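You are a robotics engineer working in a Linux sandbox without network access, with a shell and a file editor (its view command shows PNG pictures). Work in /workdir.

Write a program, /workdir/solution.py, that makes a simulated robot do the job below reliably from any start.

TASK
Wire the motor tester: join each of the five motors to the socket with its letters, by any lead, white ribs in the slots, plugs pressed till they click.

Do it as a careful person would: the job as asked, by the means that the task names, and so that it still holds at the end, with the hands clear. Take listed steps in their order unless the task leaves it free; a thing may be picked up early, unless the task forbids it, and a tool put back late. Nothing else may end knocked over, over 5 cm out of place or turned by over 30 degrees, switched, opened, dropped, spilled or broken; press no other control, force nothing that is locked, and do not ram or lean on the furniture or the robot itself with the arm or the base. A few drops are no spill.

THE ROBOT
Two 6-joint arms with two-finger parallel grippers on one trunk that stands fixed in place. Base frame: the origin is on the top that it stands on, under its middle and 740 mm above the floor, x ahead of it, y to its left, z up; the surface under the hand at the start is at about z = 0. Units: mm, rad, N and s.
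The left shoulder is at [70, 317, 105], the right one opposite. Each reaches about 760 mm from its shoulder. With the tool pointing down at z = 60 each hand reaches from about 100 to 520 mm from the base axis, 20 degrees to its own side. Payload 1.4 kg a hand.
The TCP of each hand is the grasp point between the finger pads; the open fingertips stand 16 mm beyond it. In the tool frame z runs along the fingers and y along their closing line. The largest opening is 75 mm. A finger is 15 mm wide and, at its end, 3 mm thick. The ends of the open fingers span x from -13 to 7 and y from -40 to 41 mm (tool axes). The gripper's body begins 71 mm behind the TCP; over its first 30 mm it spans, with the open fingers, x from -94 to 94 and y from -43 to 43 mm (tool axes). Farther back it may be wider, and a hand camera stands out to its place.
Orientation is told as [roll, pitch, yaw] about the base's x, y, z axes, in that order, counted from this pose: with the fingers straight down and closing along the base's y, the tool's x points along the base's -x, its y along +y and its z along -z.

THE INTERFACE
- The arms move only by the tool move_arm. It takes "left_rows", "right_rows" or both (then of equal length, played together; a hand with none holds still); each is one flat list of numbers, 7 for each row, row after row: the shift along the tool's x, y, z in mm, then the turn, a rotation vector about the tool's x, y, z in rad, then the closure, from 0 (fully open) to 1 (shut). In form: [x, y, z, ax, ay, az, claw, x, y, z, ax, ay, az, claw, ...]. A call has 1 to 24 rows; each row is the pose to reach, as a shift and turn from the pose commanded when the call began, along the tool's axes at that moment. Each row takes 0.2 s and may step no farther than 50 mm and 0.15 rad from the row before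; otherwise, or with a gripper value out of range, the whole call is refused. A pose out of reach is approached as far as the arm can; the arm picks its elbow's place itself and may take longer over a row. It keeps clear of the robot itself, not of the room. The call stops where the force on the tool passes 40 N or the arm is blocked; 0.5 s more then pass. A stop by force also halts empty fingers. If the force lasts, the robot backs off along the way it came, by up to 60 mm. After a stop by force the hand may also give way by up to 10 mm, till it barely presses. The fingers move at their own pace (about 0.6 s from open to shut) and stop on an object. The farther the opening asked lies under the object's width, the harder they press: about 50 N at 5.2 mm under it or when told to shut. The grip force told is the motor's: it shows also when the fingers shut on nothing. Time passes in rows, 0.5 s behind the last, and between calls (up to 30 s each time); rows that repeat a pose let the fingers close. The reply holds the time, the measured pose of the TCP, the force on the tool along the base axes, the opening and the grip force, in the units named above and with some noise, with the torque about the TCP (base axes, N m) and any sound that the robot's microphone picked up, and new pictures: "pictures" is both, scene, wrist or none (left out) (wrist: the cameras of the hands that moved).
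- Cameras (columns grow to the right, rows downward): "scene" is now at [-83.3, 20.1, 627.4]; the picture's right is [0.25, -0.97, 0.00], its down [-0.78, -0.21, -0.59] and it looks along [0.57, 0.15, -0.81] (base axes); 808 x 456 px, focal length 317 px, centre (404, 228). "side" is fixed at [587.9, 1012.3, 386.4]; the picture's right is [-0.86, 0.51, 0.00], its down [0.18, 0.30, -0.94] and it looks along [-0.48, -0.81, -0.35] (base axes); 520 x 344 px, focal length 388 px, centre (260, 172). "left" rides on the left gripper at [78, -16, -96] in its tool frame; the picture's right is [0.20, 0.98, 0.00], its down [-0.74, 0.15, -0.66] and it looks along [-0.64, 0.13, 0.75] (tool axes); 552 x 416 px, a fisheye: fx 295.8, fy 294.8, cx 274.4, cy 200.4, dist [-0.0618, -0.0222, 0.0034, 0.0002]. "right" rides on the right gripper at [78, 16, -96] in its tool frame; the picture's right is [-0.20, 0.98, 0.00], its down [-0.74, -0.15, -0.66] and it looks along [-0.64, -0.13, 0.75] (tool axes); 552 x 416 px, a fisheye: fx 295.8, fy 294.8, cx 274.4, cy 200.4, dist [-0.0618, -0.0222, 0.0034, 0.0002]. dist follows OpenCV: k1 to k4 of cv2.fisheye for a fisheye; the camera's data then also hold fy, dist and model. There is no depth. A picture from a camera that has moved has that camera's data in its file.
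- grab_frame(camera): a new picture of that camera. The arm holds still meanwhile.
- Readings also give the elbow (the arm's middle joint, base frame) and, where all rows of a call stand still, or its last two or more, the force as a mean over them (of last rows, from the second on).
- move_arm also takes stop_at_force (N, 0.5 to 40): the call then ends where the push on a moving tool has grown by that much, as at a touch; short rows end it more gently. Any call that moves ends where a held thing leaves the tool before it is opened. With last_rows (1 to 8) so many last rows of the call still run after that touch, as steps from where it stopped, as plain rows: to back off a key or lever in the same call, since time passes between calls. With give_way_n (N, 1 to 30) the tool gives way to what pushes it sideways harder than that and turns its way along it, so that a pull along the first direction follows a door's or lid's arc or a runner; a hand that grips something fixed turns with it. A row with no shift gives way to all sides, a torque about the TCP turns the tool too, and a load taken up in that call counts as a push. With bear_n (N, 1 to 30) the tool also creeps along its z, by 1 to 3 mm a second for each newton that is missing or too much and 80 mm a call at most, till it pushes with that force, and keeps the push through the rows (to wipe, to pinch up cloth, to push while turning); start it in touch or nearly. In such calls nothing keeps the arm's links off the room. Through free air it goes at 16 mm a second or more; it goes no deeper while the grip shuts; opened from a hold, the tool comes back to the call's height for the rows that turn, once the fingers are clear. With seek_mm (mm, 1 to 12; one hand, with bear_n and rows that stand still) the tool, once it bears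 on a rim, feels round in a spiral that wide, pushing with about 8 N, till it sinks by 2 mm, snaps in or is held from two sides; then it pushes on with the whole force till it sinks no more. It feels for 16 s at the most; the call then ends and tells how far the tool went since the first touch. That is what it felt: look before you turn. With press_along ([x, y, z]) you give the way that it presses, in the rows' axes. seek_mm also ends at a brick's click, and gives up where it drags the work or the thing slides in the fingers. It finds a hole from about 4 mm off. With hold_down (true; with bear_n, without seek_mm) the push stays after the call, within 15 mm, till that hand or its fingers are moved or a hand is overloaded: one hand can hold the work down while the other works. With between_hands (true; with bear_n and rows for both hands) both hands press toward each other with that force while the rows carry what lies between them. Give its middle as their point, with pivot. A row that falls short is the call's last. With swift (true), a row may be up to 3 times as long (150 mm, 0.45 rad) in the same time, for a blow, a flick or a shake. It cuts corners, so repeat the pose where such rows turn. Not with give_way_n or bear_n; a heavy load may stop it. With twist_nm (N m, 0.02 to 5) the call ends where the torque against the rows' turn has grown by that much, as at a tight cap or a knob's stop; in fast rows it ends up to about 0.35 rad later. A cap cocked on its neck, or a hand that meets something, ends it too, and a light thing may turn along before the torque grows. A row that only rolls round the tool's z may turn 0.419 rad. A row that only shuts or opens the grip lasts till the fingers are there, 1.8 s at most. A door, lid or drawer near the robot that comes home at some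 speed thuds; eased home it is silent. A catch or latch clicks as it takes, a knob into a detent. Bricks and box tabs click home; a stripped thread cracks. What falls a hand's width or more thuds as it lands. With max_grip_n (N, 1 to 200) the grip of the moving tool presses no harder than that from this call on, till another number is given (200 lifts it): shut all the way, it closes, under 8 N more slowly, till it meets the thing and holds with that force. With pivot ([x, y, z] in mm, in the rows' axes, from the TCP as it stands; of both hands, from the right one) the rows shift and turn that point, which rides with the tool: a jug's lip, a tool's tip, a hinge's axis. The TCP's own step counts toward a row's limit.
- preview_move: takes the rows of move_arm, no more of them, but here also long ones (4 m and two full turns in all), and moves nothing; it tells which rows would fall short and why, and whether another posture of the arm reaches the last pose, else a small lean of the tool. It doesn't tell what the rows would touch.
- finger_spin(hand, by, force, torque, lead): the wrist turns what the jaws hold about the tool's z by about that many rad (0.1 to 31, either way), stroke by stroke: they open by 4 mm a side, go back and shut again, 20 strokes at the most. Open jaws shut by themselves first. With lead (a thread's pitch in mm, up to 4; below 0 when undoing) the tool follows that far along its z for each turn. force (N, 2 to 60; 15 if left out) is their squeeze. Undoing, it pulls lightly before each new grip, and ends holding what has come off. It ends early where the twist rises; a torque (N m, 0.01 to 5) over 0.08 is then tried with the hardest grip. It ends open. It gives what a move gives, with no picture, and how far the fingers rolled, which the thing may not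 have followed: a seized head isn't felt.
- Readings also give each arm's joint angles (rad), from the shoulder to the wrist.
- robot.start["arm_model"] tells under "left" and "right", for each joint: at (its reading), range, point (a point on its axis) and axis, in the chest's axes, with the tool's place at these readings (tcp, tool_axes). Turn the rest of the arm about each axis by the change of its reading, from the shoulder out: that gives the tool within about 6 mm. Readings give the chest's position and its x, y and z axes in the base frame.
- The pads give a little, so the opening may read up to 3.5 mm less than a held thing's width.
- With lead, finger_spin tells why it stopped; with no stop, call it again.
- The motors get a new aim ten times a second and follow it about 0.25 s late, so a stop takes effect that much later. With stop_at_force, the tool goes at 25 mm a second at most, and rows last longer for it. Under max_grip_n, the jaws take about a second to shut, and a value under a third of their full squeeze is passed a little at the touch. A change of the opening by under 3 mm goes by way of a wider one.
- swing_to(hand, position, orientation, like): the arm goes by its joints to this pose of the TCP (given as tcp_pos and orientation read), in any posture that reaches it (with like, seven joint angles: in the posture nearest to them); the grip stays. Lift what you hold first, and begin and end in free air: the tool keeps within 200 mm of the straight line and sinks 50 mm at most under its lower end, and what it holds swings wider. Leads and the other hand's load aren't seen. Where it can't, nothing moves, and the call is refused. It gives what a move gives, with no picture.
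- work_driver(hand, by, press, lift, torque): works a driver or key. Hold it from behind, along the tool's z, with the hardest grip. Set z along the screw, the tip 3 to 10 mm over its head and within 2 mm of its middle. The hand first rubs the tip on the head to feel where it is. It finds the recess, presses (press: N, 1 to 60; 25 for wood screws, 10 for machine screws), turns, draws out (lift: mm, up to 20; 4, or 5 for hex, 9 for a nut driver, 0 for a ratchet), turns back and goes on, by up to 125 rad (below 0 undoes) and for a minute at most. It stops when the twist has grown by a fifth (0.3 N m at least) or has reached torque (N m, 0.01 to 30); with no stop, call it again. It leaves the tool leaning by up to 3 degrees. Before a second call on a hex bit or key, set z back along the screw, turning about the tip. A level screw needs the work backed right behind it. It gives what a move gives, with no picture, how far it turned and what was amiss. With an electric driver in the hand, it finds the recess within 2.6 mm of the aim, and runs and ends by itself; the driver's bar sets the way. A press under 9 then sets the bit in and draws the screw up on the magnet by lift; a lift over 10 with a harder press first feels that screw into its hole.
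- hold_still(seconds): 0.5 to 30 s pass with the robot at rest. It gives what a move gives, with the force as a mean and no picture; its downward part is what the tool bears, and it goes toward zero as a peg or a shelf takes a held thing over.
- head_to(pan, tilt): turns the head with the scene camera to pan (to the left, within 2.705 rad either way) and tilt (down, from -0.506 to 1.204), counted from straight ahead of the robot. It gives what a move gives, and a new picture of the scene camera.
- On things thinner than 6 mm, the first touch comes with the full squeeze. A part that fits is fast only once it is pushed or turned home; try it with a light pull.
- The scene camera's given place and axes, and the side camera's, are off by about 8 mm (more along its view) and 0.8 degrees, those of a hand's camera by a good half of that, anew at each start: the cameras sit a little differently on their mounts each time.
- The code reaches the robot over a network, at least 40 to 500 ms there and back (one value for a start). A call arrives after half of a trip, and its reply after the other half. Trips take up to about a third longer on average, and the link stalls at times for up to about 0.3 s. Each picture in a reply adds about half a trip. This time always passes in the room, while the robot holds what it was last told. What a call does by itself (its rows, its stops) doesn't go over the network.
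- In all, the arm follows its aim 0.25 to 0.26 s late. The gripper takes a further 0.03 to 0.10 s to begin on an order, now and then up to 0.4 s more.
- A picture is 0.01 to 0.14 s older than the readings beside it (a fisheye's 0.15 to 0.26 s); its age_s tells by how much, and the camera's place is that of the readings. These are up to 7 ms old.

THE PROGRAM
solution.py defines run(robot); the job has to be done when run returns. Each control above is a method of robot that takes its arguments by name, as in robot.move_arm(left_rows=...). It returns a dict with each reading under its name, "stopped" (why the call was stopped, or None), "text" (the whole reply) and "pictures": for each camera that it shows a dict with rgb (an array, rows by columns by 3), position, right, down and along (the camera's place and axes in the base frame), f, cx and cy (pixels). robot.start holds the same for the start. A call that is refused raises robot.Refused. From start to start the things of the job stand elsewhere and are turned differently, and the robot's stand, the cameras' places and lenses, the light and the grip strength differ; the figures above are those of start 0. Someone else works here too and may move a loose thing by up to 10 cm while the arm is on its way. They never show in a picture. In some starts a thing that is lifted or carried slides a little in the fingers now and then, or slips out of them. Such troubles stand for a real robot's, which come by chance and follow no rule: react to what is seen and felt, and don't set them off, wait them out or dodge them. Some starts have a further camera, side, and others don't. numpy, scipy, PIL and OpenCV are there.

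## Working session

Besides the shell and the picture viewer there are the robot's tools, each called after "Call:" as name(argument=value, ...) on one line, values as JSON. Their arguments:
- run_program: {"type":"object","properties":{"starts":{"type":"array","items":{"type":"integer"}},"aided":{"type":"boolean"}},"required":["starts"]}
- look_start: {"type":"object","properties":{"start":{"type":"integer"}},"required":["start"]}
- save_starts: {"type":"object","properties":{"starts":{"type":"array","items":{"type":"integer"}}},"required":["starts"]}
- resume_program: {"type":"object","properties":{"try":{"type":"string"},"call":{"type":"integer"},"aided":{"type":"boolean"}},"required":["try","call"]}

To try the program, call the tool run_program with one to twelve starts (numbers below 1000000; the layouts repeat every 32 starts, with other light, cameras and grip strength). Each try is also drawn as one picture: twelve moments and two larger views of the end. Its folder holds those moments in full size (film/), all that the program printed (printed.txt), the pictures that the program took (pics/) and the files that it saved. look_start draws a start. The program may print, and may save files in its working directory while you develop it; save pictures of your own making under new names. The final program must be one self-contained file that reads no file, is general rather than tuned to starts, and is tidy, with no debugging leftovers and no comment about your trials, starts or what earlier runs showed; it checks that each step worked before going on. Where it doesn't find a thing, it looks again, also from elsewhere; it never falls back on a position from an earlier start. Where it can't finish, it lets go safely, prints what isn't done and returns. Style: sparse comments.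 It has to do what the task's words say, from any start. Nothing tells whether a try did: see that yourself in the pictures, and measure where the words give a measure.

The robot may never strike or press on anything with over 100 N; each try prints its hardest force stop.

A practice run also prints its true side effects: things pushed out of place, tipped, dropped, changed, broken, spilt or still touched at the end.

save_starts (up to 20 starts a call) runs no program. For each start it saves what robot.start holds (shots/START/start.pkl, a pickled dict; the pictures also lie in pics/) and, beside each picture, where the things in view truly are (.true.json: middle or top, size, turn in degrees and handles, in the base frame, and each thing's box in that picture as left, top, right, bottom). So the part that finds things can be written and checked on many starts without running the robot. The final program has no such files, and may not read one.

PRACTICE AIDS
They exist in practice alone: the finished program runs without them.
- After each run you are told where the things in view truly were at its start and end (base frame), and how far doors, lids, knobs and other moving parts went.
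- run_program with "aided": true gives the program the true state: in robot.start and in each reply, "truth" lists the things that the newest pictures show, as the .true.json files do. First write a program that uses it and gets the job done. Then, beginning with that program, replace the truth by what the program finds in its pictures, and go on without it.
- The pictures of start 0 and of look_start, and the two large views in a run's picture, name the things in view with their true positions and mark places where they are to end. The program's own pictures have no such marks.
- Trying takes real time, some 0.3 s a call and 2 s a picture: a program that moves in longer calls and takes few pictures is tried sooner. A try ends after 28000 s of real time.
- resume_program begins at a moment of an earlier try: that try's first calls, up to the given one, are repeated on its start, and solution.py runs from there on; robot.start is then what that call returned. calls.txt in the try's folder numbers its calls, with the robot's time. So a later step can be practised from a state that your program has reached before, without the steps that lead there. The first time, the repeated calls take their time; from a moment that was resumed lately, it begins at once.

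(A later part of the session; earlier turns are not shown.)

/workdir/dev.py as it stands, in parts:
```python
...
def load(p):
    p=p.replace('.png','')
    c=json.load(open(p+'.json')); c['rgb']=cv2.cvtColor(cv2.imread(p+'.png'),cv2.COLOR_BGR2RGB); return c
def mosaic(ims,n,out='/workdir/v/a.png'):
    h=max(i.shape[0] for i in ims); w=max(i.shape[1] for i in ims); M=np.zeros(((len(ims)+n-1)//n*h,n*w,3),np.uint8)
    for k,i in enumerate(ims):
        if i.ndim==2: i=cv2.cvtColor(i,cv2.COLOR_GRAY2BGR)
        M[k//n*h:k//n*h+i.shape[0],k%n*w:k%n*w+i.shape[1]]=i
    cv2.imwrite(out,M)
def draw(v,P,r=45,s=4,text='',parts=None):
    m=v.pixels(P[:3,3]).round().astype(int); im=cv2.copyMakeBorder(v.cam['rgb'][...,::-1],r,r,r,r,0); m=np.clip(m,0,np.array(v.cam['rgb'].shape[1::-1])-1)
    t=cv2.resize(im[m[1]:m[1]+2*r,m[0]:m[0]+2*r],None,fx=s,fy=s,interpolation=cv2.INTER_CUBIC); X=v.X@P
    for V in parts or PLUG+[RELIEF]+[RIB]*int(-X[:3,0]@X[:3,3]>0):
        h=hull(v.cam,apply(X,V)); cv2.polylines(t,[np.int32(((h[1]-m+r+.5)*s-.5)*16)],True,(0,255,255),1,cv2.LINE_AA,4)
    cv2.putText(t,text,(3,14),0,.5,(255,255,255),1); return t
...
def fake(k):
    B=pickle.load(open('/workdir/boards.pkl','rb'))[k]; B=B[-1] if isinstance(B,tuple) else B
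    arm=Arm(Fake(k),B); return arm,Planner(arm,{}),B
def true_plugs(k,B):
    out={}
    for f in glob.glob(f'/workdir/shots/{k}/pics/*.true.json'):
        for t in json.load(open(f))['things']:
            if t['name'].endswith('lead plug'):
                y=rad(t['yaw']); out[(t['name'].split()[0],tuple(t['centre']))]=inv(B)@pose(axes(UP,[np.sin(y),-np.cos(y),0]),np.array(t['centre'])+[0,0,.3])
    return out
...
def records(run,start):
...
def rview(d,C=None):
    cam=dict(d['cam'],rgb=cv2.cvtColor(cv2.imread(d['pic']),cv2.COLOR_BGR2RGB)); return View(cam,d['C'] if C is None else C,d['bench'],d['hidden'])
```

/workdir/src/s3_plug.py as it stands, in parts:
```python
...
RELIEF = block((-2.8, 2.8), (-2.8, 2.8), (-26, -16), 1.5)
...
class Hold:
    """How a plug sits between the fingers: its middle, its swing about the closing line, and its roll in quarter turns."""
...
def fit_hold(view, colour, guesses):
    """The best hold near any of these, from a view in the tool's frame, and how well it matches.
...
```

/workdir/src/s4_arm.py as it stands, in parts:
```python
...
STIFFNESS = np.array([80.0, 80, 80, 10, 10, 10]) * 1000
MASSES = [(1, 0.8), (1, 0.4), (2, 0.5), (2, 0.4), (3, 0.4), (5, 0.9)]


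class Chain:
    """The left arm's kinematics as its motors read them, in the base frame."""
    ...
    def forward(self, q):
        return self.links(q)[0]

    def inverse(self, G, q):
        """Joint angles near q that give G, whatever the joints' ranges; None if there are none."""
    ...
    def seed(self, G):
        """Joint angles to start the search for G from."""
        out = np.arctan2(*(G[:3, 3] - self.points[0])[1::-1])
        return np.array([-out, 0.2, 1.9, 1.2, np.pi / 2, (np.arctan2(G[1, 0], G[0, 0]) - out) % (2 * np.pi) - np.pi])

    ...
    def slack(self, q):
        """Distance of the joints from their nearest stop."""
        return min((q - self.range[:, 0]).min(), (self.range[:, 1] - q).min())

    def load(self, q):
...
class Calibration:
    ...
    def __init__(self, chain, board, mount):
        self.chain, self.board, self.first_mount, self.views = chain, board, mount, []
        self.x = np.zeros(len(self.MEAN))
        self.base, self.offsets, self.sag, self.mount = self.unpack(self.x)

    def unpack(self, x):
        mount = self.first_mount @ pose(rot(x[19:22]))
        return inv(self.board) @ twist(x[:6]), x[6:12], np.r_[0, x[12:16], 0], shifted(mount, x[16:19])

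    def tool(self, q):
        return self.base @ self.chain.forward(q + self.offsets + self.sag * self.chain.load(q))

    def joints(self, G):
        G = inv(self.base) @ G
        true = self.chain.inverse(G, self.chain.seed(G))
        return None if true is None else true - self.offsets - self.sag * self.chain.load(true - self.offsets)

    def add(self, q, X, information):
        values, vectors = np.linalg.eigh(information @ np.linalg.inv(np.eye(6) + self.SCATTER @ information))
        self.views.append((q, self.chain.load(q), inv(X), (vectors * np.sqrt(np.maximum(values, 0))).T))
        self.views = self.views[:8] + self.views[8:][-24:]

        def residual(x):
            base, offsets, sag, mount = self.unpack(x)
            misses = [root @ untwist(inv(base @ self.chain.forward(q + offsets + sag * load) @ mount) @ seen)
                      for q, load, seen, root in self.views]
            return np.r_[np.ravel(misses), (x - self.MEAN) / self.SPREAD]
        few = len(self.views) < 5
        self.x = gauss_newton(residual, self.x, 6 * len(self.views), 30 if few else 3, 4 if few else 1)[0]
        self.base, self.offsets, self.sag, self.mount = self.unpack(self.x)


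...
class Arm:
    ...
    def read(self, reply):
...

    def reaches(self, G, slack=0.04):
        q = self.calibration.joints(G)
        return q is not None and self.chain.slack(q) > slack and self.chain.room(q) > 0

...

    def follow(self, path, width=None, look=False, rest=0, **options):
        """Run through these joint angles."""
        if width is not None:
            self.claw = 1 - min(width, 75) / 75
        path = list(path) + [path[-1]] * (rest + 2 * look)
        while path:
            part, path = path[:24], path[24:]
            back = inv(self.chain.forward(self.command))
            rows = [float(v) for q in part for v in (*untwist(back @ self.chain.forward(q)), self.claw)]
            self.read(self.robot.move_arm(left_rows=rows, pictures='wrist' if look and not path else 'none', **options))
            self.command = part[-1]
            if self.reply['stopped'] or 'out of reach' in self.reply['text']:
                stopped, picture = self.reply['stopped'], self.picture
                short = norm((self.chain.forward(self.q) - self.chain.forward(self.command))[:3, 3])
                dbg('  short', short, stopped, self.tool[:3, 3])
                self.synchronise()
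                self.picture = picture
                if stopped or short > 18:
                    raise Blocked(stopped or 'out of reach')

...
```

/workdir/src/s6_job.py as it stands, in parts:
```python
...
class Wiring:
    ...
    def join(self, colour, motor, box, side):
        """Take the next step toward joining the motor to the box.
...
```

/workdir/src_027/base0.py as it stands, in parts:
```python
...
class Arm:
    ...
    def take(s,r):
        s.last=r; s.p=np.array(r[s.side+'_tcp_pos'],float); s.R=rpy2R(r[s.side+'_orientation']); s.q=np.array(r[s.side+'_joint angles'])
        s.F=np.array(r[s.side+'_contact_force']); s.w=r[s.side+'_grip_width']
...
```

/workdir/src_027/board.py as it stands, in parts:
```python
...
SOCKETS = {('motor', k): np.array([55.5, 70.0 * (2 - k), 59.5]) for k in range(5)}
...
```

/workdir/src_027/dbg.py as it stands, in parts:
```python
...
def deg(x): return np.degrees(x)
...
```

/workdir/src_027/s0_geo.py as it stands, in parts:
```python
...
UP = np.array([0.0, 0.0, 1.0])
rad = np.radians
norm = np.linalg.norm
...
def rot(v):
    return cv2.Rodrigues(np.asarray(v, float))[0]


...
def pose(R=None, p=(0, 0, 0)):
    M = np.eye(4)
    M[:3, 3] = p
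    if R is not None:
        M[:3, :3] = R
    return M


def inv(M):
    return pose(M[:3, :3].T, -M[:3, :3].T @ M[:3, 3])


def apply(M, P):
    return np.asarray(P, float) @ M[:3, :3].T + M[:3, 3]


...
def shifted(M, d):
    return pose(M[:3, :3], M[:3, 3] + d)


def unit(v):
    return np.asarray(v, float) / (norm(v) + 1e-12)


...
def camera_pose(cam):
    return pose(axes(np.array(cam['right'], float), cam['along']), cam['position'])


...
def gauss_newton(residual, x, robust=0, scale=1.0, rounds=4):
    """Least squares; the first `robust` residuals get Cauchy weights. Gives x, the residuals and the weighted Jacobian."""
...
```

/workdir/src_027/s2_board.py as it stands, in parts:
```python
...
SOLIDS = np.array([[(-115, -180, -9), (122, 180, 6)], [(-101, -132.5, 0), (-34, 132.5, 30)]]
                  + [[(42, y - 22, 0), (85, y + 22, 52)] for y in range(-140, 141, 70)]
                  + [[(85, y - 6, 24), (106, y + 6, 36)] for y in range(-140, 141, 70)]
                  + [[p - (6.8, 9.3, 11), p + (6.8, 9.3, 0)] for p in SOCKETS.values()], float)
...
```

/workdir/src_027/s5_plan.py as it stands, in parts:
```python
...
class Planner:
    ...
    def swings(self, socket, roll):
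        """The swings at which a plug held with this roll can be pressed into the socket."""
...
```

```bash
cd /workdir; cat > t36.py <<'E'
from dev import *
import re
run=sys.argv[1]; ims=[]
for d in sorted(glob.glob(f'/workdir/runs/{run}_start*')):
    st=int(d.split('start')[1]); R=records(run,st); L=open(d+'/log.txt').read().split('\n'); pend=[]; held=None
    def flush(res):
        global pend
        for sn,h in pend[:3]:
            r=R[sn]; v=rview(r); out=[]
            for k in (0,2):
                g=Hold(h.middle,h.swing,(h.roll+k)%4); hh,m=fit_hold(v,r['colour'],[g]); out.append(m)
                if sn==pend[1 if len(pend)>1 else 0][0] and k==0: ims.append(draw(v,hh.pose,s=3,r=35,text=f'{st}:{sn} r{h.roll} {res}',parts=[RELIEF]))
            print(st,sn,r['colour'],'roll',h.roll,'sw',round(deg(h.swing)),res,np.round(out,3).tolist(),round(out[0]-out[1],3))
        pend=[]
    for l in L:
        w=l.split()
        if not w: continue
        if w[0]=='held':
            mid=[float(x) for x in re.search(r'\[([^\]]*)\]',l).group(1).split()]; a=l.split(']')[1].split(); held=Hold(mid,rad(int(a[0])),int(a[1]))
        elif w[0]=='snap' and held is not None:
            if held.roll%2: pend.append((int(w[1]),held))
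            held=None
        elif w[0]=='pressed' and w[1]=='True': flush('ok')
        elif w[0]=='==': flush('FAIL')
mosaic(ims,6)
E
python3 t36.py 028
```

```text
0 20 red roll 3 sw -99 FAIL [0.814, 0.826] -0.012
0 32 red roll 3 sw 100 FAIL [0.833, 0.861] -0.028
0 33 red roll 3 sw 5 FAIL [0.839, 0.873] -0.034
0 34 red roll 3 sw 5 FAIL [0.885, 0.896] -0.011
0 100 yellow roll 3 sw 100 ok [0.897, 0.894] 0.003
0 101 yellow roll 3 sw 2 ok [0.847, 0.853] -0.006
0 102 yellow roll 3 sw 3 ok [0.884, 0.887] -0.003
34 16 red roll 1 sw 100 ok [0.857, 0.835] 0.022
34 17 red roll 1 sw 12 ok [0.868, 0.815] 0.053
34 18 red roll 1 sw 9 ok [0.88, 0.876] 0.004
34 55 yellow roll 3 sw 80 ok [0.876, 0.886] -0.01
34 56 yellow roll 3 sw 7 ok [0.857, 0.83] 0.027
34 57 yellow roll 3 sw 6 ok [0.809, 0.806] 0.003
34 83 blue roll 1 sw 100 ok [0.902, 0.866] 0.035
34 84 blue roll 1 sw 4 ok [0.907, 0.898] 0.009
34 85 blue roll 1 sw 3 ok [0.875, 0.887] -0.011
34 106 blue roll 1 sw 100 ok [0.88, 0.85] 0.029
34 107 blue roll 1 sw 8 ok [0.894, 0.885] 0.009
34 108 blue roll 1 sw 7 ok [0.922, 0.918] 0.004
34 131 green roll 3 sw -100 FAIL [0.885, 0.871] 0.014
35 20 blue roll 3 sw -79 FAIL [0.812, 0.814] -0.002
35 36 blue roll 3 sw -86 FAIL [0.827, 0.844] -0.017
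35 99 yellow roll 1 sw -98 FAIL [0.857, 0.854] 0.002
35 110 yellow roll 1 sw -109 FAIL [0.84, 0.836] 0.004
35 130 yellow roll 3 sw 100 ok [0.908, 0.901] 0.007
35 131 yellow roll 3 sw 4 ok [0.841, 0.848] -0.007
35 132 yellow roll 3 sw 3 ok [0.899, 0.895] 0.003
37 16 blue roll 1 sw 100 ok [0.893, 0.848] 0.045
37 17 blue roll 1 sw 3 ok [0.768, 0.768] 0.0
37 18 blue roll 1 sw 1 ok [0.899, 0.891] 0.008
37 99 red roll 3 sw -85 FAIL [0.853, 0.855] -0.002
37 133 red roll 1 sw 100 ok [0.866, 0.816] 0.05
37 134 red roll 1 sw 3 ok [0.867, 0.835] 0.032
37 135 red roll 1 sw 0 ok [0.878, 0.876] 0.002
37 171 green roll 1 sw 100 ok [0.903, 0.849] 0.054
37 172 green roll 1 sw -1 ok [0.735, 0.739] -0.004
37 173 green roll 1 sw 10 ok [0.907, 0.887] 0.019
38 14 red roll 1 sw 90 ok [0.839, 0.805] 0.034
38 15 red roll 1 sw -2 ok [0.839, 0.838] 0.0
38 16 red roll 1 sw 2 ok [0.872, 0.868] 0.004
38 46 yellow roll 3 sw 100 ok [0.895, 0.888] 0.007
38 47 yellow roll 3 sw 8 ok [0.886, 0.877] 0.008
38 48 yellow roll 3 sw 8 ok [0.861, 0.858] 0.003
38 105 blue roll 3 sw -81 FAIL [0.56, 0.563] -0.003
38 117 blue roll 1 sw 100 ok [0.914, 0.866] 0.048
38 118 blue roll 1 sw 9 ok [0.909, 0.897] 0.012
38 119 blue roll 1 sw 6 ok [0.815, 0.812] 0.003
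42 83 orange roll 1 sw -85 FAIL [0.786, 0.787] -0.001
42 89 orange roll 3 sw 100 ok [0.856, 0.86] -0.004
42 90 orange roll 3 sw 4 ok [0.739, 0.748] -0.009
42 91 orange roll 3 sw 9 ok [0.858, 0.843] 0.015
46 61 yellow roll 1 sw -5 FAIL [0.601, 0.601] 0.0
46 81 yellow roll 3 sw 100 FAIL [0.878, 0.887] -0.009
46 82 yellow roll 3 sw 5 FAIL [0.756, 0.758] -0.002
46 83 yellow roll 3 sw 22 FAIL [0.844, 0.834] 0.01
46 101 yellow roll 3 sw 75 FAIL [0.855, 0.86] -0.005
46 134 red roll 1 sw 90 ok [0.865, 0.841] 0.024
46 135 red roll 1 sw 2 ok [0.865, 0.858] 0.007
46 136 red roll 1 sw 1 ok [0.89, 0.889] 0.001
54 52 yellow roll 3 sw 100 ok [0.905, 0.9] 0.005
54 53 yellow roll 3 sw 9 ok [0.815, 0.814] 0.001
54 54 yellow roll 3 sw 14 ok [0.825, 0.83] -0.005
54 82 red roll 3 sw -92 FAIL [0.844, 0.813] 0.031
54 88 red roll 1 sw 70 ok [0.864, 0.84] 0.025
54 89 red roll 1 sw 4 ok [0.84, 0.839] 0.001
54 90 red roll 1 sw 3 ok [0.852, 0.849] 0.003
54 112 green roll 3 sw -93 FAIL [0.618, 0.624] -0.006
54 118 green roll 3 sw -93 FAIL [0.609, 0.604] 0.004
54 131 green roll 1 sw 75 ok [0.895, 0.833] 0.062
54 132 green roll 1 sw 7 ok [0.783, 0.779] 0.004
54 133 green roll 1 sw 6 ok [0.885, 0.887] -0.002
54 139 green roll 1 sw -65 FAIL [0.833, 0.833] 0.0
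54 145 green roll 3 sw 70 ok [0.889, 0.87] 0.019
54 146 green roll 3 sw 11 ok [0.754, 0.742] 0.012
54 147 green roll 3 sw 11 ok [0.904, 0.883] 0.021
```

View /workdir/v/a.png

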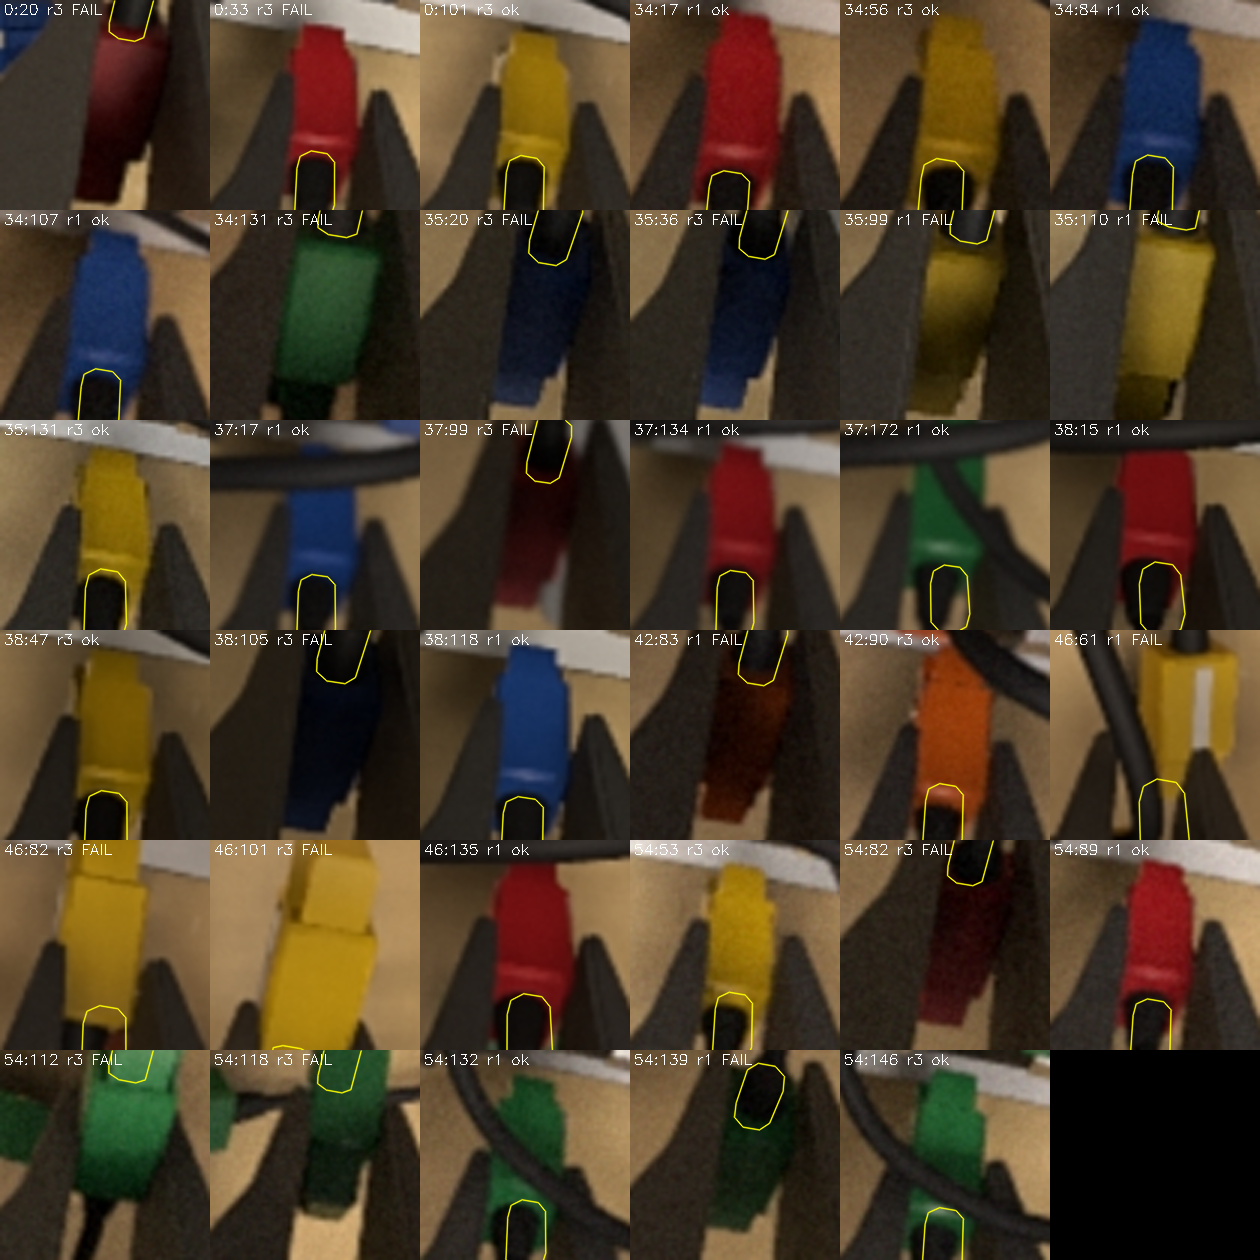

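```bash
cd /workdir; cp -r src src_028; python3 - <<'E'
import re
p='src/s4_arm.py'; s=open(p).read()
s=s.replace("""MASSES = [(1, 0.8), (1, 0.4), (2, 0.5), (2, 0.4), (3, 0.4), (5, 0.9)]
""","""MASSES = [(1, 0.8), (1, 0.4), (2, 0.5), (2, 0.4), (3, 0.4), (5, 0.9)]
AHEAD = np.array([0, 0.45, 1.26, 1.45, np.pi / 2, 0])
LEAST_BEND = 0.6
""")
s=s.replace("""        \"\"\"Distance of the joints from their nearest stop.\"\"\"
        return min((q - self.range[:, 0]).min(), (self.range[:, 1] - q).min())
""","""        \"\"\"Distance of the joints from their nearest stop, and of the elbow from being nearly straight.\"\"\"
        return min((q - self.range[:, 0]).min(), (self.range[:, 1] - q).min(), q[..., 2].min() - LEAST_BEND)
""")
s=s.replace("""        self.x = np.zeros(len(self.MEAN))
        self.base, self.offsets, self.sag, self.mount = self.unpack(self.x)
""","""        self.adopt(np.zeros(len(self.MEAN)))
""")
s=s.replace("""    def tool(self, q):
        return self.base""","""    def adopt(self, x):
        self.x = x
        self.base, self.offsets, self.sag, self.mount = self.unpack(x)
        self.zeroing = (self.chain.forward(AHEAD) - inv(self.base) @ self.tool(AHEAD))[:3, 3] * [1, 1, 0]

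    def tool(self, q):
        return self.base""")
s=s.replace("""    def add(self, q, X, information):
""","""    def postures(self, G):
        \"\"\"The angles for G as they are read, as the joints take them and as the motors do; None if there are none.

        They differ, for the readings are shifted so as to agree with the tool's place straight ahead of the arm.
        \"\"\"
        q = self.joints(G)
        true = None if q is None else self.chain.inverse(shifted(inv(self.base) @ G, self.zeroing), q + self.offsets)
        return None if true is None else np.array([q, true, true - self.offsets])

    def add(self, q, X, information):
""")
s=s.replace("""        self.x = gauss_newton(residual, self.x, 6 * len(self.views), 30 if few else 3, 4 if few else 1)[0]
        self.base, self.offsets, self.sag, self.mount = self.unpack(self.x)
""","""        self.adopt(gauss_newton(residual, self.x, 6 * len(self.views), 30 if few else 3, 4 if few else 1)[0])
""")
a=s.index("    def reaches(self"); b=s.index("    def follow(self")
s=s[:a]+'''    def slack(self, G):
        """How far (rad) the arm is from its limits with the tool at G; below 0 if it can't get there."""
        Q = self.calibration.postures(G)
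        return -1 if Q is None or min(self.chain.room(q) for q in Q[::2]) < 0 else self.chain.slack(Q)

    def reaches(self, G, slack=0.03):
        return self.slack(G) > slack

    def eased(self, G):
        """A pose near G that the arm can take."""
        for _ in range(25):
            Q, out = self.calibration.postures(G), unit((G[:3, 3] - self.foot) * [1, 1, 0])
            if Q is None or Q[:, 2].min() < LEAST_BEND + 0.04:
                G = pose(rot(np.cross(out, UP) * 0.08) @ G[:3, :3], G[:3, 3] - 6 * out)
                continue
            over, room = Q[:, 3].max() - self.chain.range[3, 1], min(self.chain.room(q) for q in Q[::2])
            if over > -0.035:
                G = pose(rot(np.cross(out, UP) * (0.6 * over + 0.03)) @ G[:3, :3], G[:3, 3])
            elif room < 4:
                G = shifted(G, out * (8 - room))
            else:
                break
        return G

'''+s[b:]
open(p,'w').write(s)
E
cat > t37.py <<'E'
from dev import *
def bad(k,off4):
    arm,plan,B=fake(k); c=arm.calibration
    O=np.r_[np.round((B[:2,3]-[297,270])/50)*50+[297,270],0]; c.board=pose(None,O)
    x=c.MEAN.copy(); x[9]=off4; c.adopt(x); x[:2]=c.zeroing[:2]; c.adopt(x)
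    return arm,plan,O
if __name__=='__main__':
  for k in (2,10,0,6,14,3,5):
    for off in (-.05,.134):
        arm,plan,O=bad(k,off); c=arm.calibration
        print(k,O[:2],off,c.zeroing, end=' ')
        for s in [('motor',0),('motor',2),('motor',4),('box',0),('box',2),('box',4)]:
            print(s[0][0]+str(s[1]),end=':')
            for roll in (0,1,3):
                w=plan.swings(s,roll); print('%d..%d'%(round(deg(min(w))),round(deg(max(w)))) if w else '-',end=',')
            print(end=' ')
        print()
  arm,plan,O=bad(2,.134); c=arm.calibration
  for q in ([962,815,802,1369,1674,-632],[1283,736,1146,1440,1793,-1835],[737,587,930,1378,1576,709],[1034,1026,567,1286,1555,-119],[807,250,1297,1436,1585,776],[-788,-421,2644,612,1320,1936]):
    print((c.postures(c.tool(np.array(q)/1000))[1]*1000).round())
E
python3 t37.py
```

```text
2 [297. 170.] -0.05 [-9.6  0.   0. ] m0:-4..24,-24..24,-24..24, m2:-4..24,-24..16,-12..24, m4:4..24,-,4..24, b0:-20..12,-24..24,-24..24, b2:-20..24,-24..0,-24..24, b4:-16..24,-,-12..24, 
2 [297. 170.] 0.134 [33.7  0.  -0. ] m0:-8..24,-24..24,-24..24, m2:-8..24,-24..12,-16..24, m4:4..24,-,0..24, b0:-24..12,-24..24,-24..24, b2:-24..24,-24..-4,-24..24, b4:-20..24,-,-16..24, 
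10 [297. 220.] -0.05 [-9.6 -0.   0. ] m0:-4..24,-24..24,-24..24, m2:-4..24,-24..20,-20..24, m4:0..24,-24..-12,0..24, b0:-20..4,-24..24,-24..24, b2:-20..24,-24..16,-24..24, b4:-16..24,-24..-20,-20..24, 
10 [297. 220.] 0.134 [33.7  0.  -0. ] m0:-8..24,-24..24,-24..24, m2:-8..24,-24..24,-24..24, m4:-4..24,-24..-20,-4..24, b0:-24..0,-24..24,-24..24, b2:-24..24,-24..8,-24..24, b4:-24..24,-24..-24,-24..24, 
0 [297. 270.] -0.05 [-9.6  0.   0. ] m0:-4..24,-16..24,-24..16, m2:-4..24,-24..24,-24..24, m4:0..24,-24..4,-8..24, b0:-20..12,-24..24,-24..16, b2:-20..12,-24..24,-24..24, b4:-20..24,-24..0,-24..24, 
0 [297. 270.] 0.134 [33.7  0.  -0. ] m0:-8..24,-20..24,-24..16, m2:-8..24,-24..24,-24..24, m4:-4..24,-24..0,-12..24, b0:-24..16,-24..24,-24..12, b2:-24..12,-24..24,-24..24, b4:-24..24,-24..-4,-24..24, 
6 [297. 320.] -0.05 [-9.6 -0.   0. ] m0:0..24,-8..24,-24..8, m2:-4..24,-24..24,-24..24, m4:-4..24,-24..16,-12..24, b0:-20..24,-24..24,-24..4, b2:-20..4,-24..24,-24..24, b4:-20..24,-24..16,-24..24, 
6 [297. 320.] 0.134 [33.7 -0.  -0. ] m0:-4..24,-12..24,-24..0, m2:-8..24,-24..24,-24..24, m4:-8..24,-24..12,-20..24, b0:-24..24,-24..24,-24..-4, b2:-24..0,-24..24,-24..24, b4:-24..24,-24..8,-24..24, 
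14 [247. 220.] -0.05 [-9.6  0.   0. ] m0:-8..24,-24..24,-24..24, m2:-8..24,-24..20,-24..24, m4:-4..24,-24..-24,-4..24, b0:-20..-16,-24..12,-24..20, b2:-20..24,-24..8,-24..24, b4:-24..24,-,-20..24, 
14 [247. 220.] 0.134 [33.7 -0.  -0. ] m0:-12..24,-24..24,-24..24, m2:-12..24,-24..16,-24..24, m4:-8..24,-,-8..24, b0:-24..-24,-24..-4,0..20, b2:-24..24,-24..4,-24..24, b4:-24..24,-,-24..24, 
3 [247. 270.] -0.05 [-9.6  0.   0. ] m0:-8..24,-20..24,-24..12, m2:-8..24,-24..24,-24..24, m4:-8..24,-24..-4,-12..24, b0:-20..-4,-24..24,-24..12, b2:-20..-4,-24..20,-24..12, b4:-24..24,-24..-8,-24..24, 
3 [247. 270.] 0.134 [33.7 -0.  -0. ] m0:-12..24,-24..24,-24..8, m2:-12..24,-24..24,-24..24, m4:-12..24,-24..-8,-16..24, b0:-24..-8,-24..24,-20..4, b2:-24..-12,-4..16,-24..8, b4:-24..24,-24..-16,-24..24, 
5 [247. 320.] -0.05 [-9.6  0.   0. ] m0:-8..24,-12..24,-24..0, m2:-8..24,-24..24,-24..24, m4:-8..24,-24..12,-16..24, b0:-24..24,-24..24,-24..-4, b2:-20..-16,-24..24,-24..20, b4:-20..24,-24..8,-24..24, 
5 [247. 320.] 0.134 [33.7 -0.  -0. ] m0:-12..24,-16..24,-24..-4, m2:-12..24,-24..24,-24..24, m4:-12..24,-24..8,-24..24, b0:-24..24,-24..24,-24..-12, b2:-24..-24,-24..24,0..20, b4:-24..24,-24..4,-24..24, 
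[ 905. 1008.  478. 1654. 1670. -690.]
[ 1209.   793.  1078.  1594.  1810. -1907.]
[ 686.  769.  651. 1634. 1575.  658.]Traceback (most recent call last):
  File "/workdir/t37.py", line 20, in <module>
    print((c.postures(c.tool(np.array(q)/1000))[1]*1000).round())
           ~~~~~~~~~~~~~~~~~~~~~~~~~~~~~~~~~~~~^^^
TypeError: 'NoneType' object is not subscriptable
```

```bash
cd /workdir; python3 - <<'E'
p='src/s4_arm.py'; s=open(p).read()
s=s.replace('''"""The angles for G as they are read, as the joints take them and as the motors do; None if there are none.''','''"""The angles for G as they are read and as the joints truly take them; None if there are none.''')
s=s.replace("np.array([q, true, true - self.offsets])","np.array([q, true])")
s=s.replace("return -1 if Q is None or min(self.chain.room(q) for q in Q[::2]) < 0 else self.chain.slack(Q)","return -1 if Q is None or self.chain.room(Q[0]) < 0 else self.chain.slack(Q)")
s=s.replace("min(self.chain.room(q) for q in Q[::2])","self.chain.room(Q[0])")
open(p,'w').write(s)
E
cat > t38.py <<'E'
from dev import *
def recal(run,start):
    arm,plan,B=fake(start%32); c=arm.calibration; ch=arm.chain; R=records(run,start); n=0; last=None
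    for d in R:
        if d['seen'] is None or d['text'].startswith('held'): continue
        read=camera_pose(d['cam'])@inv(c.first_mount0 if hasattr(c,'first_mount0') else c.first_mount); q=ch.inverse(read,ch.seed(read))
        if q is None or last is not None and abs(q-last).max()<.4: continue
        if not hasattr(c,'first_mount0'): c.first_mount0=c.first_mount; c.first_mount=d['mount']
        last=q; c.add(q,inv(d['tool']@d['mount']),np.diag([4,4,4,1e5,1e5,1e5.__float__()])); n+=1
        if n>24: break
    return arm,plan
if __name__=='__main__':
  np.set_printoptions(precision=3)
  for run,st,qs in (('028',34,([962,815,802,1369,1674,-632],[1283,736,1146,1440,1793,-1835],[1245,682,1223,1440,1738,-1861],[737,587,930,1378,1576,709],[1034,1026,567,1286,1555,-119],[807,250,1297,1436,1585,776],[-788,-421,2644,612,1320,1936])),
                    ('025',22,([265,928,799,1477,1900,393],)),('025',9,([-775,931,816,1490,1407,754],[779,952,736,1475,1615,-816])),('025',1,([-753,879,893,1453,1443,716],))):
    arm,plan=recal(run,st); c=arm.calibration; print(st,c.x[:6],c.offsets,c.sag,c.zeroing)
    for q in qs:
        Q=c.postures(c.tool(np.array(q)/1000)); print('   ',None if Q is None else (Q[1]*1000).round())
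E
python3 t38.py
```

```text
34 [33.633 -6.251 -4.052  0.005 -0.006 -0.006] [-0.002 -0.008  0.006  0.118 -0.02   0.015] [0.    0.001 0.004 0.012 0.015 0.   ] [32.016  3.32  -0.   ]
    [ 901.  951.  583. 1593. 1649. -676.]
    [ 1208.   767.  1119.  1566.  1789. -1891.]
    [ 1168.   718.  1189.  1571.  1737. -1917.]
    [ 681.  731.  715. 1596. 1555.  670.]
    None
    [ 733.  338. 1205. 1583. 1568.  719.]
    [-675. -306. 2601.  656. 1327. 2068.]
22 [16.725  3.888 -2.904 -0.003 -0.025  0.005] [-0.002  0.005 -0.012  0.046  0.039  0.053] [0.    0.001 0.004 0.011 0.018 0.   ] [10.998 -4.727  0.   ]
    [ 267. 1044.  618. 1608. 1939.  450.]
9 [15.766  2.854  0.108 -0.001 -0.014  0.012] [-0.002 -0.005  0.002  0.04   0.01  -0.021] [0.    0.001 0.003 0.01  0.012 0.   ] [12.394 -3.275  0.   ]
    [-754.  982.  746. 1564. 1417.  756.]
    [ 764. 1060.  557. 1605. 1622. -850.]
1 [ 32.453 -14.968  -5.568   0.004  -0.015   0.015] [-0.005 -0.002  0.001  0.069 -0.009  0.015] [0.    0.001 0.002 0.011 0.014 0.   ] [17.724  0.641 -0.   ]
    [-733.  979.  734. 1593. 1435.  755.]
```

```bash
cd /workdir; cat lg3.py | head -30; python3 lg3.py 028 38 | tail -22 | cut -c1-330
```

```text
import sys,re,subprocess
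for s in sys.argv[2:]:
    print('###',s)
    for l in subprocess.run(['python3','lg2.py',sys.argv[1],s],capture_output=True,text=True).stdout.split('\n'):
        if not l: continue
        Ps=re.findall(r' \| P\[[^|]*?(<[^>]*>)?#\d+',l); n=len(Ps)
        l=re.sub(r' \| P\[[^|#]*#\d+','',l); l=re.sub(r' first \S+ \[[^\]]*\]( T\[[^\]]*\])?','',l); l=re.sub(r'piv\[[^\]]*\]','piv',l)
        l=re.sub(r' throw \[(\S+ \S+) 8\] \[[^\]]*\]',r' thr[\1]',l); l=re.sub(r' m\([^)]*\)',' m',l); l=l.replace(' m m m',' mmm').replace(' m m',' mm')
        l=re.sub(r'== (\w)\w+ \S+ \S+ \S+ (\[[^\]]*\]) t (\d+)\S* call (\d+)',r'\1\2 t\3 c\4 '+f'P{n}'+(Ps[-1] if Ps and ' down' not in l else ''),l)
        l=l.replace('the plug ','').replace('has moved to where it cannot be taken this way','MOVED').replace('; the commanded pose is now the measured one','').replace(' |','')
        print(l[:420])
b[m0] t468 c173 P3 G4.08 s100r1 n.90 n.92 down[-12 -2 19]s95<-42 197 8 y170 t88> !! something is in the way of the hand
b[m0] t504 c185 P2<-42 196 8 y-142 t88> G3.84 s100r1 n.90 !! MOVED
b[m0] t521 c190 P0 rise1/0.88 POP H-0,19s1(T-1,18) thr[-55 225] H-0,19s1(T0,18) m OK[1 1 -12] rise2/0.86
b[m0] t551 c203 P3<-15 210 8 y162 t88> G2.68 s90r1 n.91 n.93 !! MOVED
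b[m0] t584 c212 P3 G6.11 s-85r3 unusable n.86 n.83 down[1 0 -1]s-85<-16 209 9 y-114 t89> H-17,9s-81r3 m0.57 F7(T-16,8)#105 !! is held the wrong way lay [-102.3 214.9 17.3] [1 -.2 -.2]
b[m0] t622 c225 P0 rise-1/0.85 POP H-0,18s-1(T1,18) thr[-105 225] H-0,18s-2(T1,18) mm OK[1 1 -12] rise0/0.77
b[m0] t659 c240 P3 G1.42 s100r1 n.92 n.94 down[-0 0 1]s100<-51 217 8 y162 t86> H16,7s100r1 F8(T17,8) pivg2 wall[-1 -2 0]-88 t24> H-6,26s9r1 F4(T-7,30) mmm OK[-0 -0 -8] rise2/0.82
b[m0 b0] t727 c264 P0 rise1/0.85 POP H-0,21s0(T2,20) mm OK[3 1 -14] rise2/0.83
g[] t756 c278 P2<122 241 6 y-12 t90> G1.23 s100r0 n.91 !! MOVED
g[] t768 c281 P2<122 241 6 y-12 t90> G0.92 s95r0 n.92 !! MOVED
g[] t781 c284 P2<122 241 6 y-12 t90> G1.39 s100r0 n.91 !! MOVED
g[] t795 c287 P2<122 241 6 y-12 t90> G1.28 s100r0 n.92 !! MOVED
g[] t809 c290 P2<122 241 6 y-12 t90> G1.36 s100r0 n.91 !! MOVED
g[] t822 c293 P2<122 241 6 y-12 t90> G1.33 s100r0 n.90 !! MOVED
g[] t835 c296 P2<122 241 6 y-12 t90> G1.3 s100r0 n.91 !! MOVED
g[] t848 c299 P2<122 241 6 y-12 t90> G1.38 s100r0 n.92 !! MOVED
g[] t862 c302 P2<122 241 6 y-12 t90> G1.3 s100r0 n.92 !! MOVED
o[] t878 c306 P2 G0.01 s65r0 n.94 n.95 down[-0 -1 1]s70<66 -261 6 y153 t90> H15,18s70 F4(T12,17) pivg2 wall[-1 3 1]180 t10> H-3,29s0 F5(T-4,29) thr[-80 -225] H-2,29s0(T-2,29) mmm OK[1 1 -12] rise1/0.79
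o[m4] t937 c330 P3<-18 -216 8 y16 t89> G2.63 s95r3 n.78 n.82 !! MOVED
o[m4] t964 c337 P1<-21 -208 10 y-74 t89> !! is out of reach
o[m4] t971 c340 P0 rise0/0.84 POP H0,19s1(T0,18) thr[-80 -205] H-1,20s0(T1,18) mmm NO[-1 1 -5] H-1,19s-3(T-0,18) mm OK[2 0 -12] rise1/0.80
o[m4] t1015 c359 P0 END seated 7 t 1020.1
```

```bash
cd /workdir; python3 - <<'E'
from dev import *
im=np.full((900,520,3),255,np.uint8)
def px(p): return (int(260+p[0]*1.2),int(450-p[1]*1.2))
for s in SOLIDS[:7]: cv2.rectangle(im,px(s[0]),px(s[1]),(150,150,150),1)
col=dict(red=(0,0,255),blue=(255,0,0),green=(0,160,0),yellow=(0,200,220),orange=(0,120,255))
for k in range(32):
    B=pickle.load(open('/workdir/boards.pkl','rb'))[k]; B=B[-1] if isinstance(B,tuple) else B
    O=np.r_[np.round((B[:2,3]-[297,270])/50)*50+[297,270],0]
    for (c,_),P in true_plugs(k,pose(None,O)).items():
        cv2.line(im,px(apply(P,[0,0,-16])),px(apply(P,[0,0,16])),col[c],2); cv2.circle(im,px(apply(P,[0,0,16])),2,(0,0,0),-1)
for x in range(-200,201,50): cv2.putText(im,str(x),(px((x,0))[0]-10,450),0,.35,(0,0,0))
for y in range(-350,351,50): cv2.putText(im,str(y),(5,px((0,y))[1]),0,.35,(0,0,0))
cv2.imwrite('v/a.png',im)
E
```

```text
(no output)
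```

View /workdir/v/a.png

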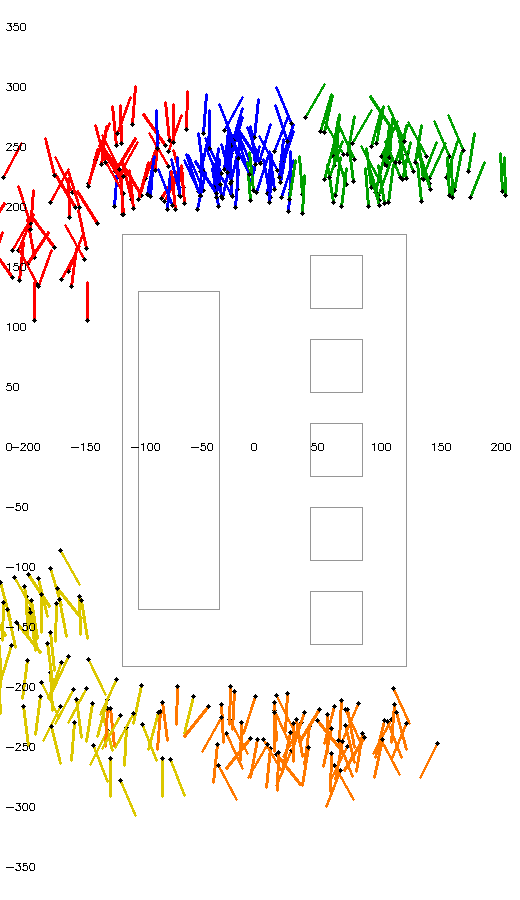

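```bash
cd /workdir; cat > t39.py <<'E'
from dev import *
run=sys.argv[1]
for d in sorted(glob.glob(f'/workdir/runs/{run}_start*')):
    st=int(d.split('start')[1]); O=records(run,st)[0]['O']; H={}
    for f in sorted(glob.glob(d+'/pics/*.true.json')):
        for t in json.load(open(f))['things']:
            if t['name'].endswith('lead plug'):
                c=np.array(t['centre'])-O
                for s,p in SOCKETS.items():
                    if norm((c-p)[:2])<4 and 3<c[2]-p[2]<12: H.setdefault((s[0][0]+str(s[1]),t['name'][0]),[]).append((round(c[2]-p[2]),t.get('tilt')))
    out=[]
    for k,v in H.items():
        runs=[]
        for x in v:
            if runs and runs[-1][0]==x[0]: runs[-1][1]+=1
            else: runs.append([x[0],1])
        out.append(''.join(k)+':'+','.join(f'{a}x{n}' for a,n in runs if n>1)+f' t{v[-1][1]}')
    print(st,' | '.join(out))
E
ls runs/028_start0/pics | head -5; python3 t39.py 028
```

```text
000_left.json
000_left.png
000_right.json
000_right.png
000_scene.json
0 
34 
35 
37 
38 
42 
46 
54 
```

```bash
cd /workdir; cat > t39.py <<'E'
from dev import *
run=sys.argv[1]
for d in sorted(glob.glob(f'/workdir/runs/{run}_start*')):
    st=int(d.split('start')[1]); H={}
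    for r in records(run,st):
        for c,y,t in r['truth']:
            for s,p in SOCKETS.items():
                if r['seated'].get(s)==r['colour'] and norm((c-p)[:2])<4 and 3<c[2]-p[2]<14: H.setdefault((s[0][0]+str(s[1]),r['colour'][0]),[]).append((round(c[2]-p[2]),t))
    out=[]
    for k,v in H.items():
        runs=[]
        for x in v:
            if runs and runs[-1][0]==x[0]: runs[-1][1]+=1
            else: runs.append([x[0],1])
        out.append(''.join(k)+':'+','.join(f'{a}x{n}' for a,n in runs)+f' t{v[-1][1]}')
    print(st,' | '.join(out))
E
python3 t39.py 028; tail -30 runs/028_start54/printed.txt | cut -c1-200; ls runs/028_start54 | grep -v snap
```

```text
0 m0r:6x19,8x15,7x14 t1 | m4y:6x6,8x6 t1 | b4y:7x6 t1 | m2y:6x1 t1 | m0b:7x12 t1 | b0b:7x8 t3 | m1b:7x1 t1 | m0g:6x7 t1
34 m0r:7x7,8x5 t1 | b1r:7x12 t0 | m3r:7x1 t3 | m4y:7x8,6x7,7x6 t1 | b4y:7x10 t2 | m2y:6x3 t2 | m0b:7x14 t1 | b0b:7x29 t1 | m1b:7x4 t2 | m0g:6x11,8x8 t1 | b2g:6x3 t1 | m4r:6x11,7x1 t5
35 m0b:7x11,6x17,7x20 t1 | b1b:6x7 t2 | m3b:6x1 t1 | m4y:7x8,6x20,7x7 t1 | b4y:6x11 t0 | m2y:6x1 t2 | m0r:7x10,6x3 t2
37 m0b:6x7,8x7 t1 | b1b:7x6 t2 | m3b:6x1 t2 | m4o:7x13 t2 | b4o:7x7 t5 | m2o:6x1 t2 | m0r:7x11,6x12,7x10,6x7,8x7 t1 | b0r:7x11 t1 | m1r:7x1 t2 | m0g:7x12,8x4 t1 | b2g:7x1 t3
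38 m0r:6x7,8x6 t1 | b1r:7x11 t0 | m3r:6x1 t1 | m4y:6x7,8x6 t1 | b4y:7x8 t1 | m2y:6x1 t1 | m0b:6x27,7x7,6x7,8x7 t1 | b0b:7x7 t2 | m1b:6x1 t1 | m4o:6x4,7x4,6x1 t1
42 m0b:6x29,7x7 t1 | b1b:6x10 t1 | m3b:7x1 t3 | m4o:7x24 t1 | b4o:7x8 t1 | m2o:6x1 t2 | m0r:7x9,6x5,8x6 t2 | b0r:7x15 t2 | m1r:6x1 t2 | m0g:6x4,7x1,6x6,8x8 t2 | b2g:7x1 t3
46 m0b:7x11,8x5 t1 | b1b:7x16 t2 | m3b:6x1 t2 | m0r:6x6,7x6 t1 | b0r:7x8 t2 | m1r:6x1 t1
54 m0b:7x8,6x5,8x6 t1 | b1b:7x6 t3 | m3b:6x1 t1 | m4y:7x7,8x5 t1 | b4y:6x10 t0 | m2y:6x1 t1 | m0r:6x5,7x8 t1 | b0r:7x6 t2 | m1r:7x1 t4 | m0g:7x17 t1 | b2g:7x1 t3
seated 8 t 1035.4
calls.txt
film
film.png
log.txt
pics
printed.txt
solution.py
views.pkl
```

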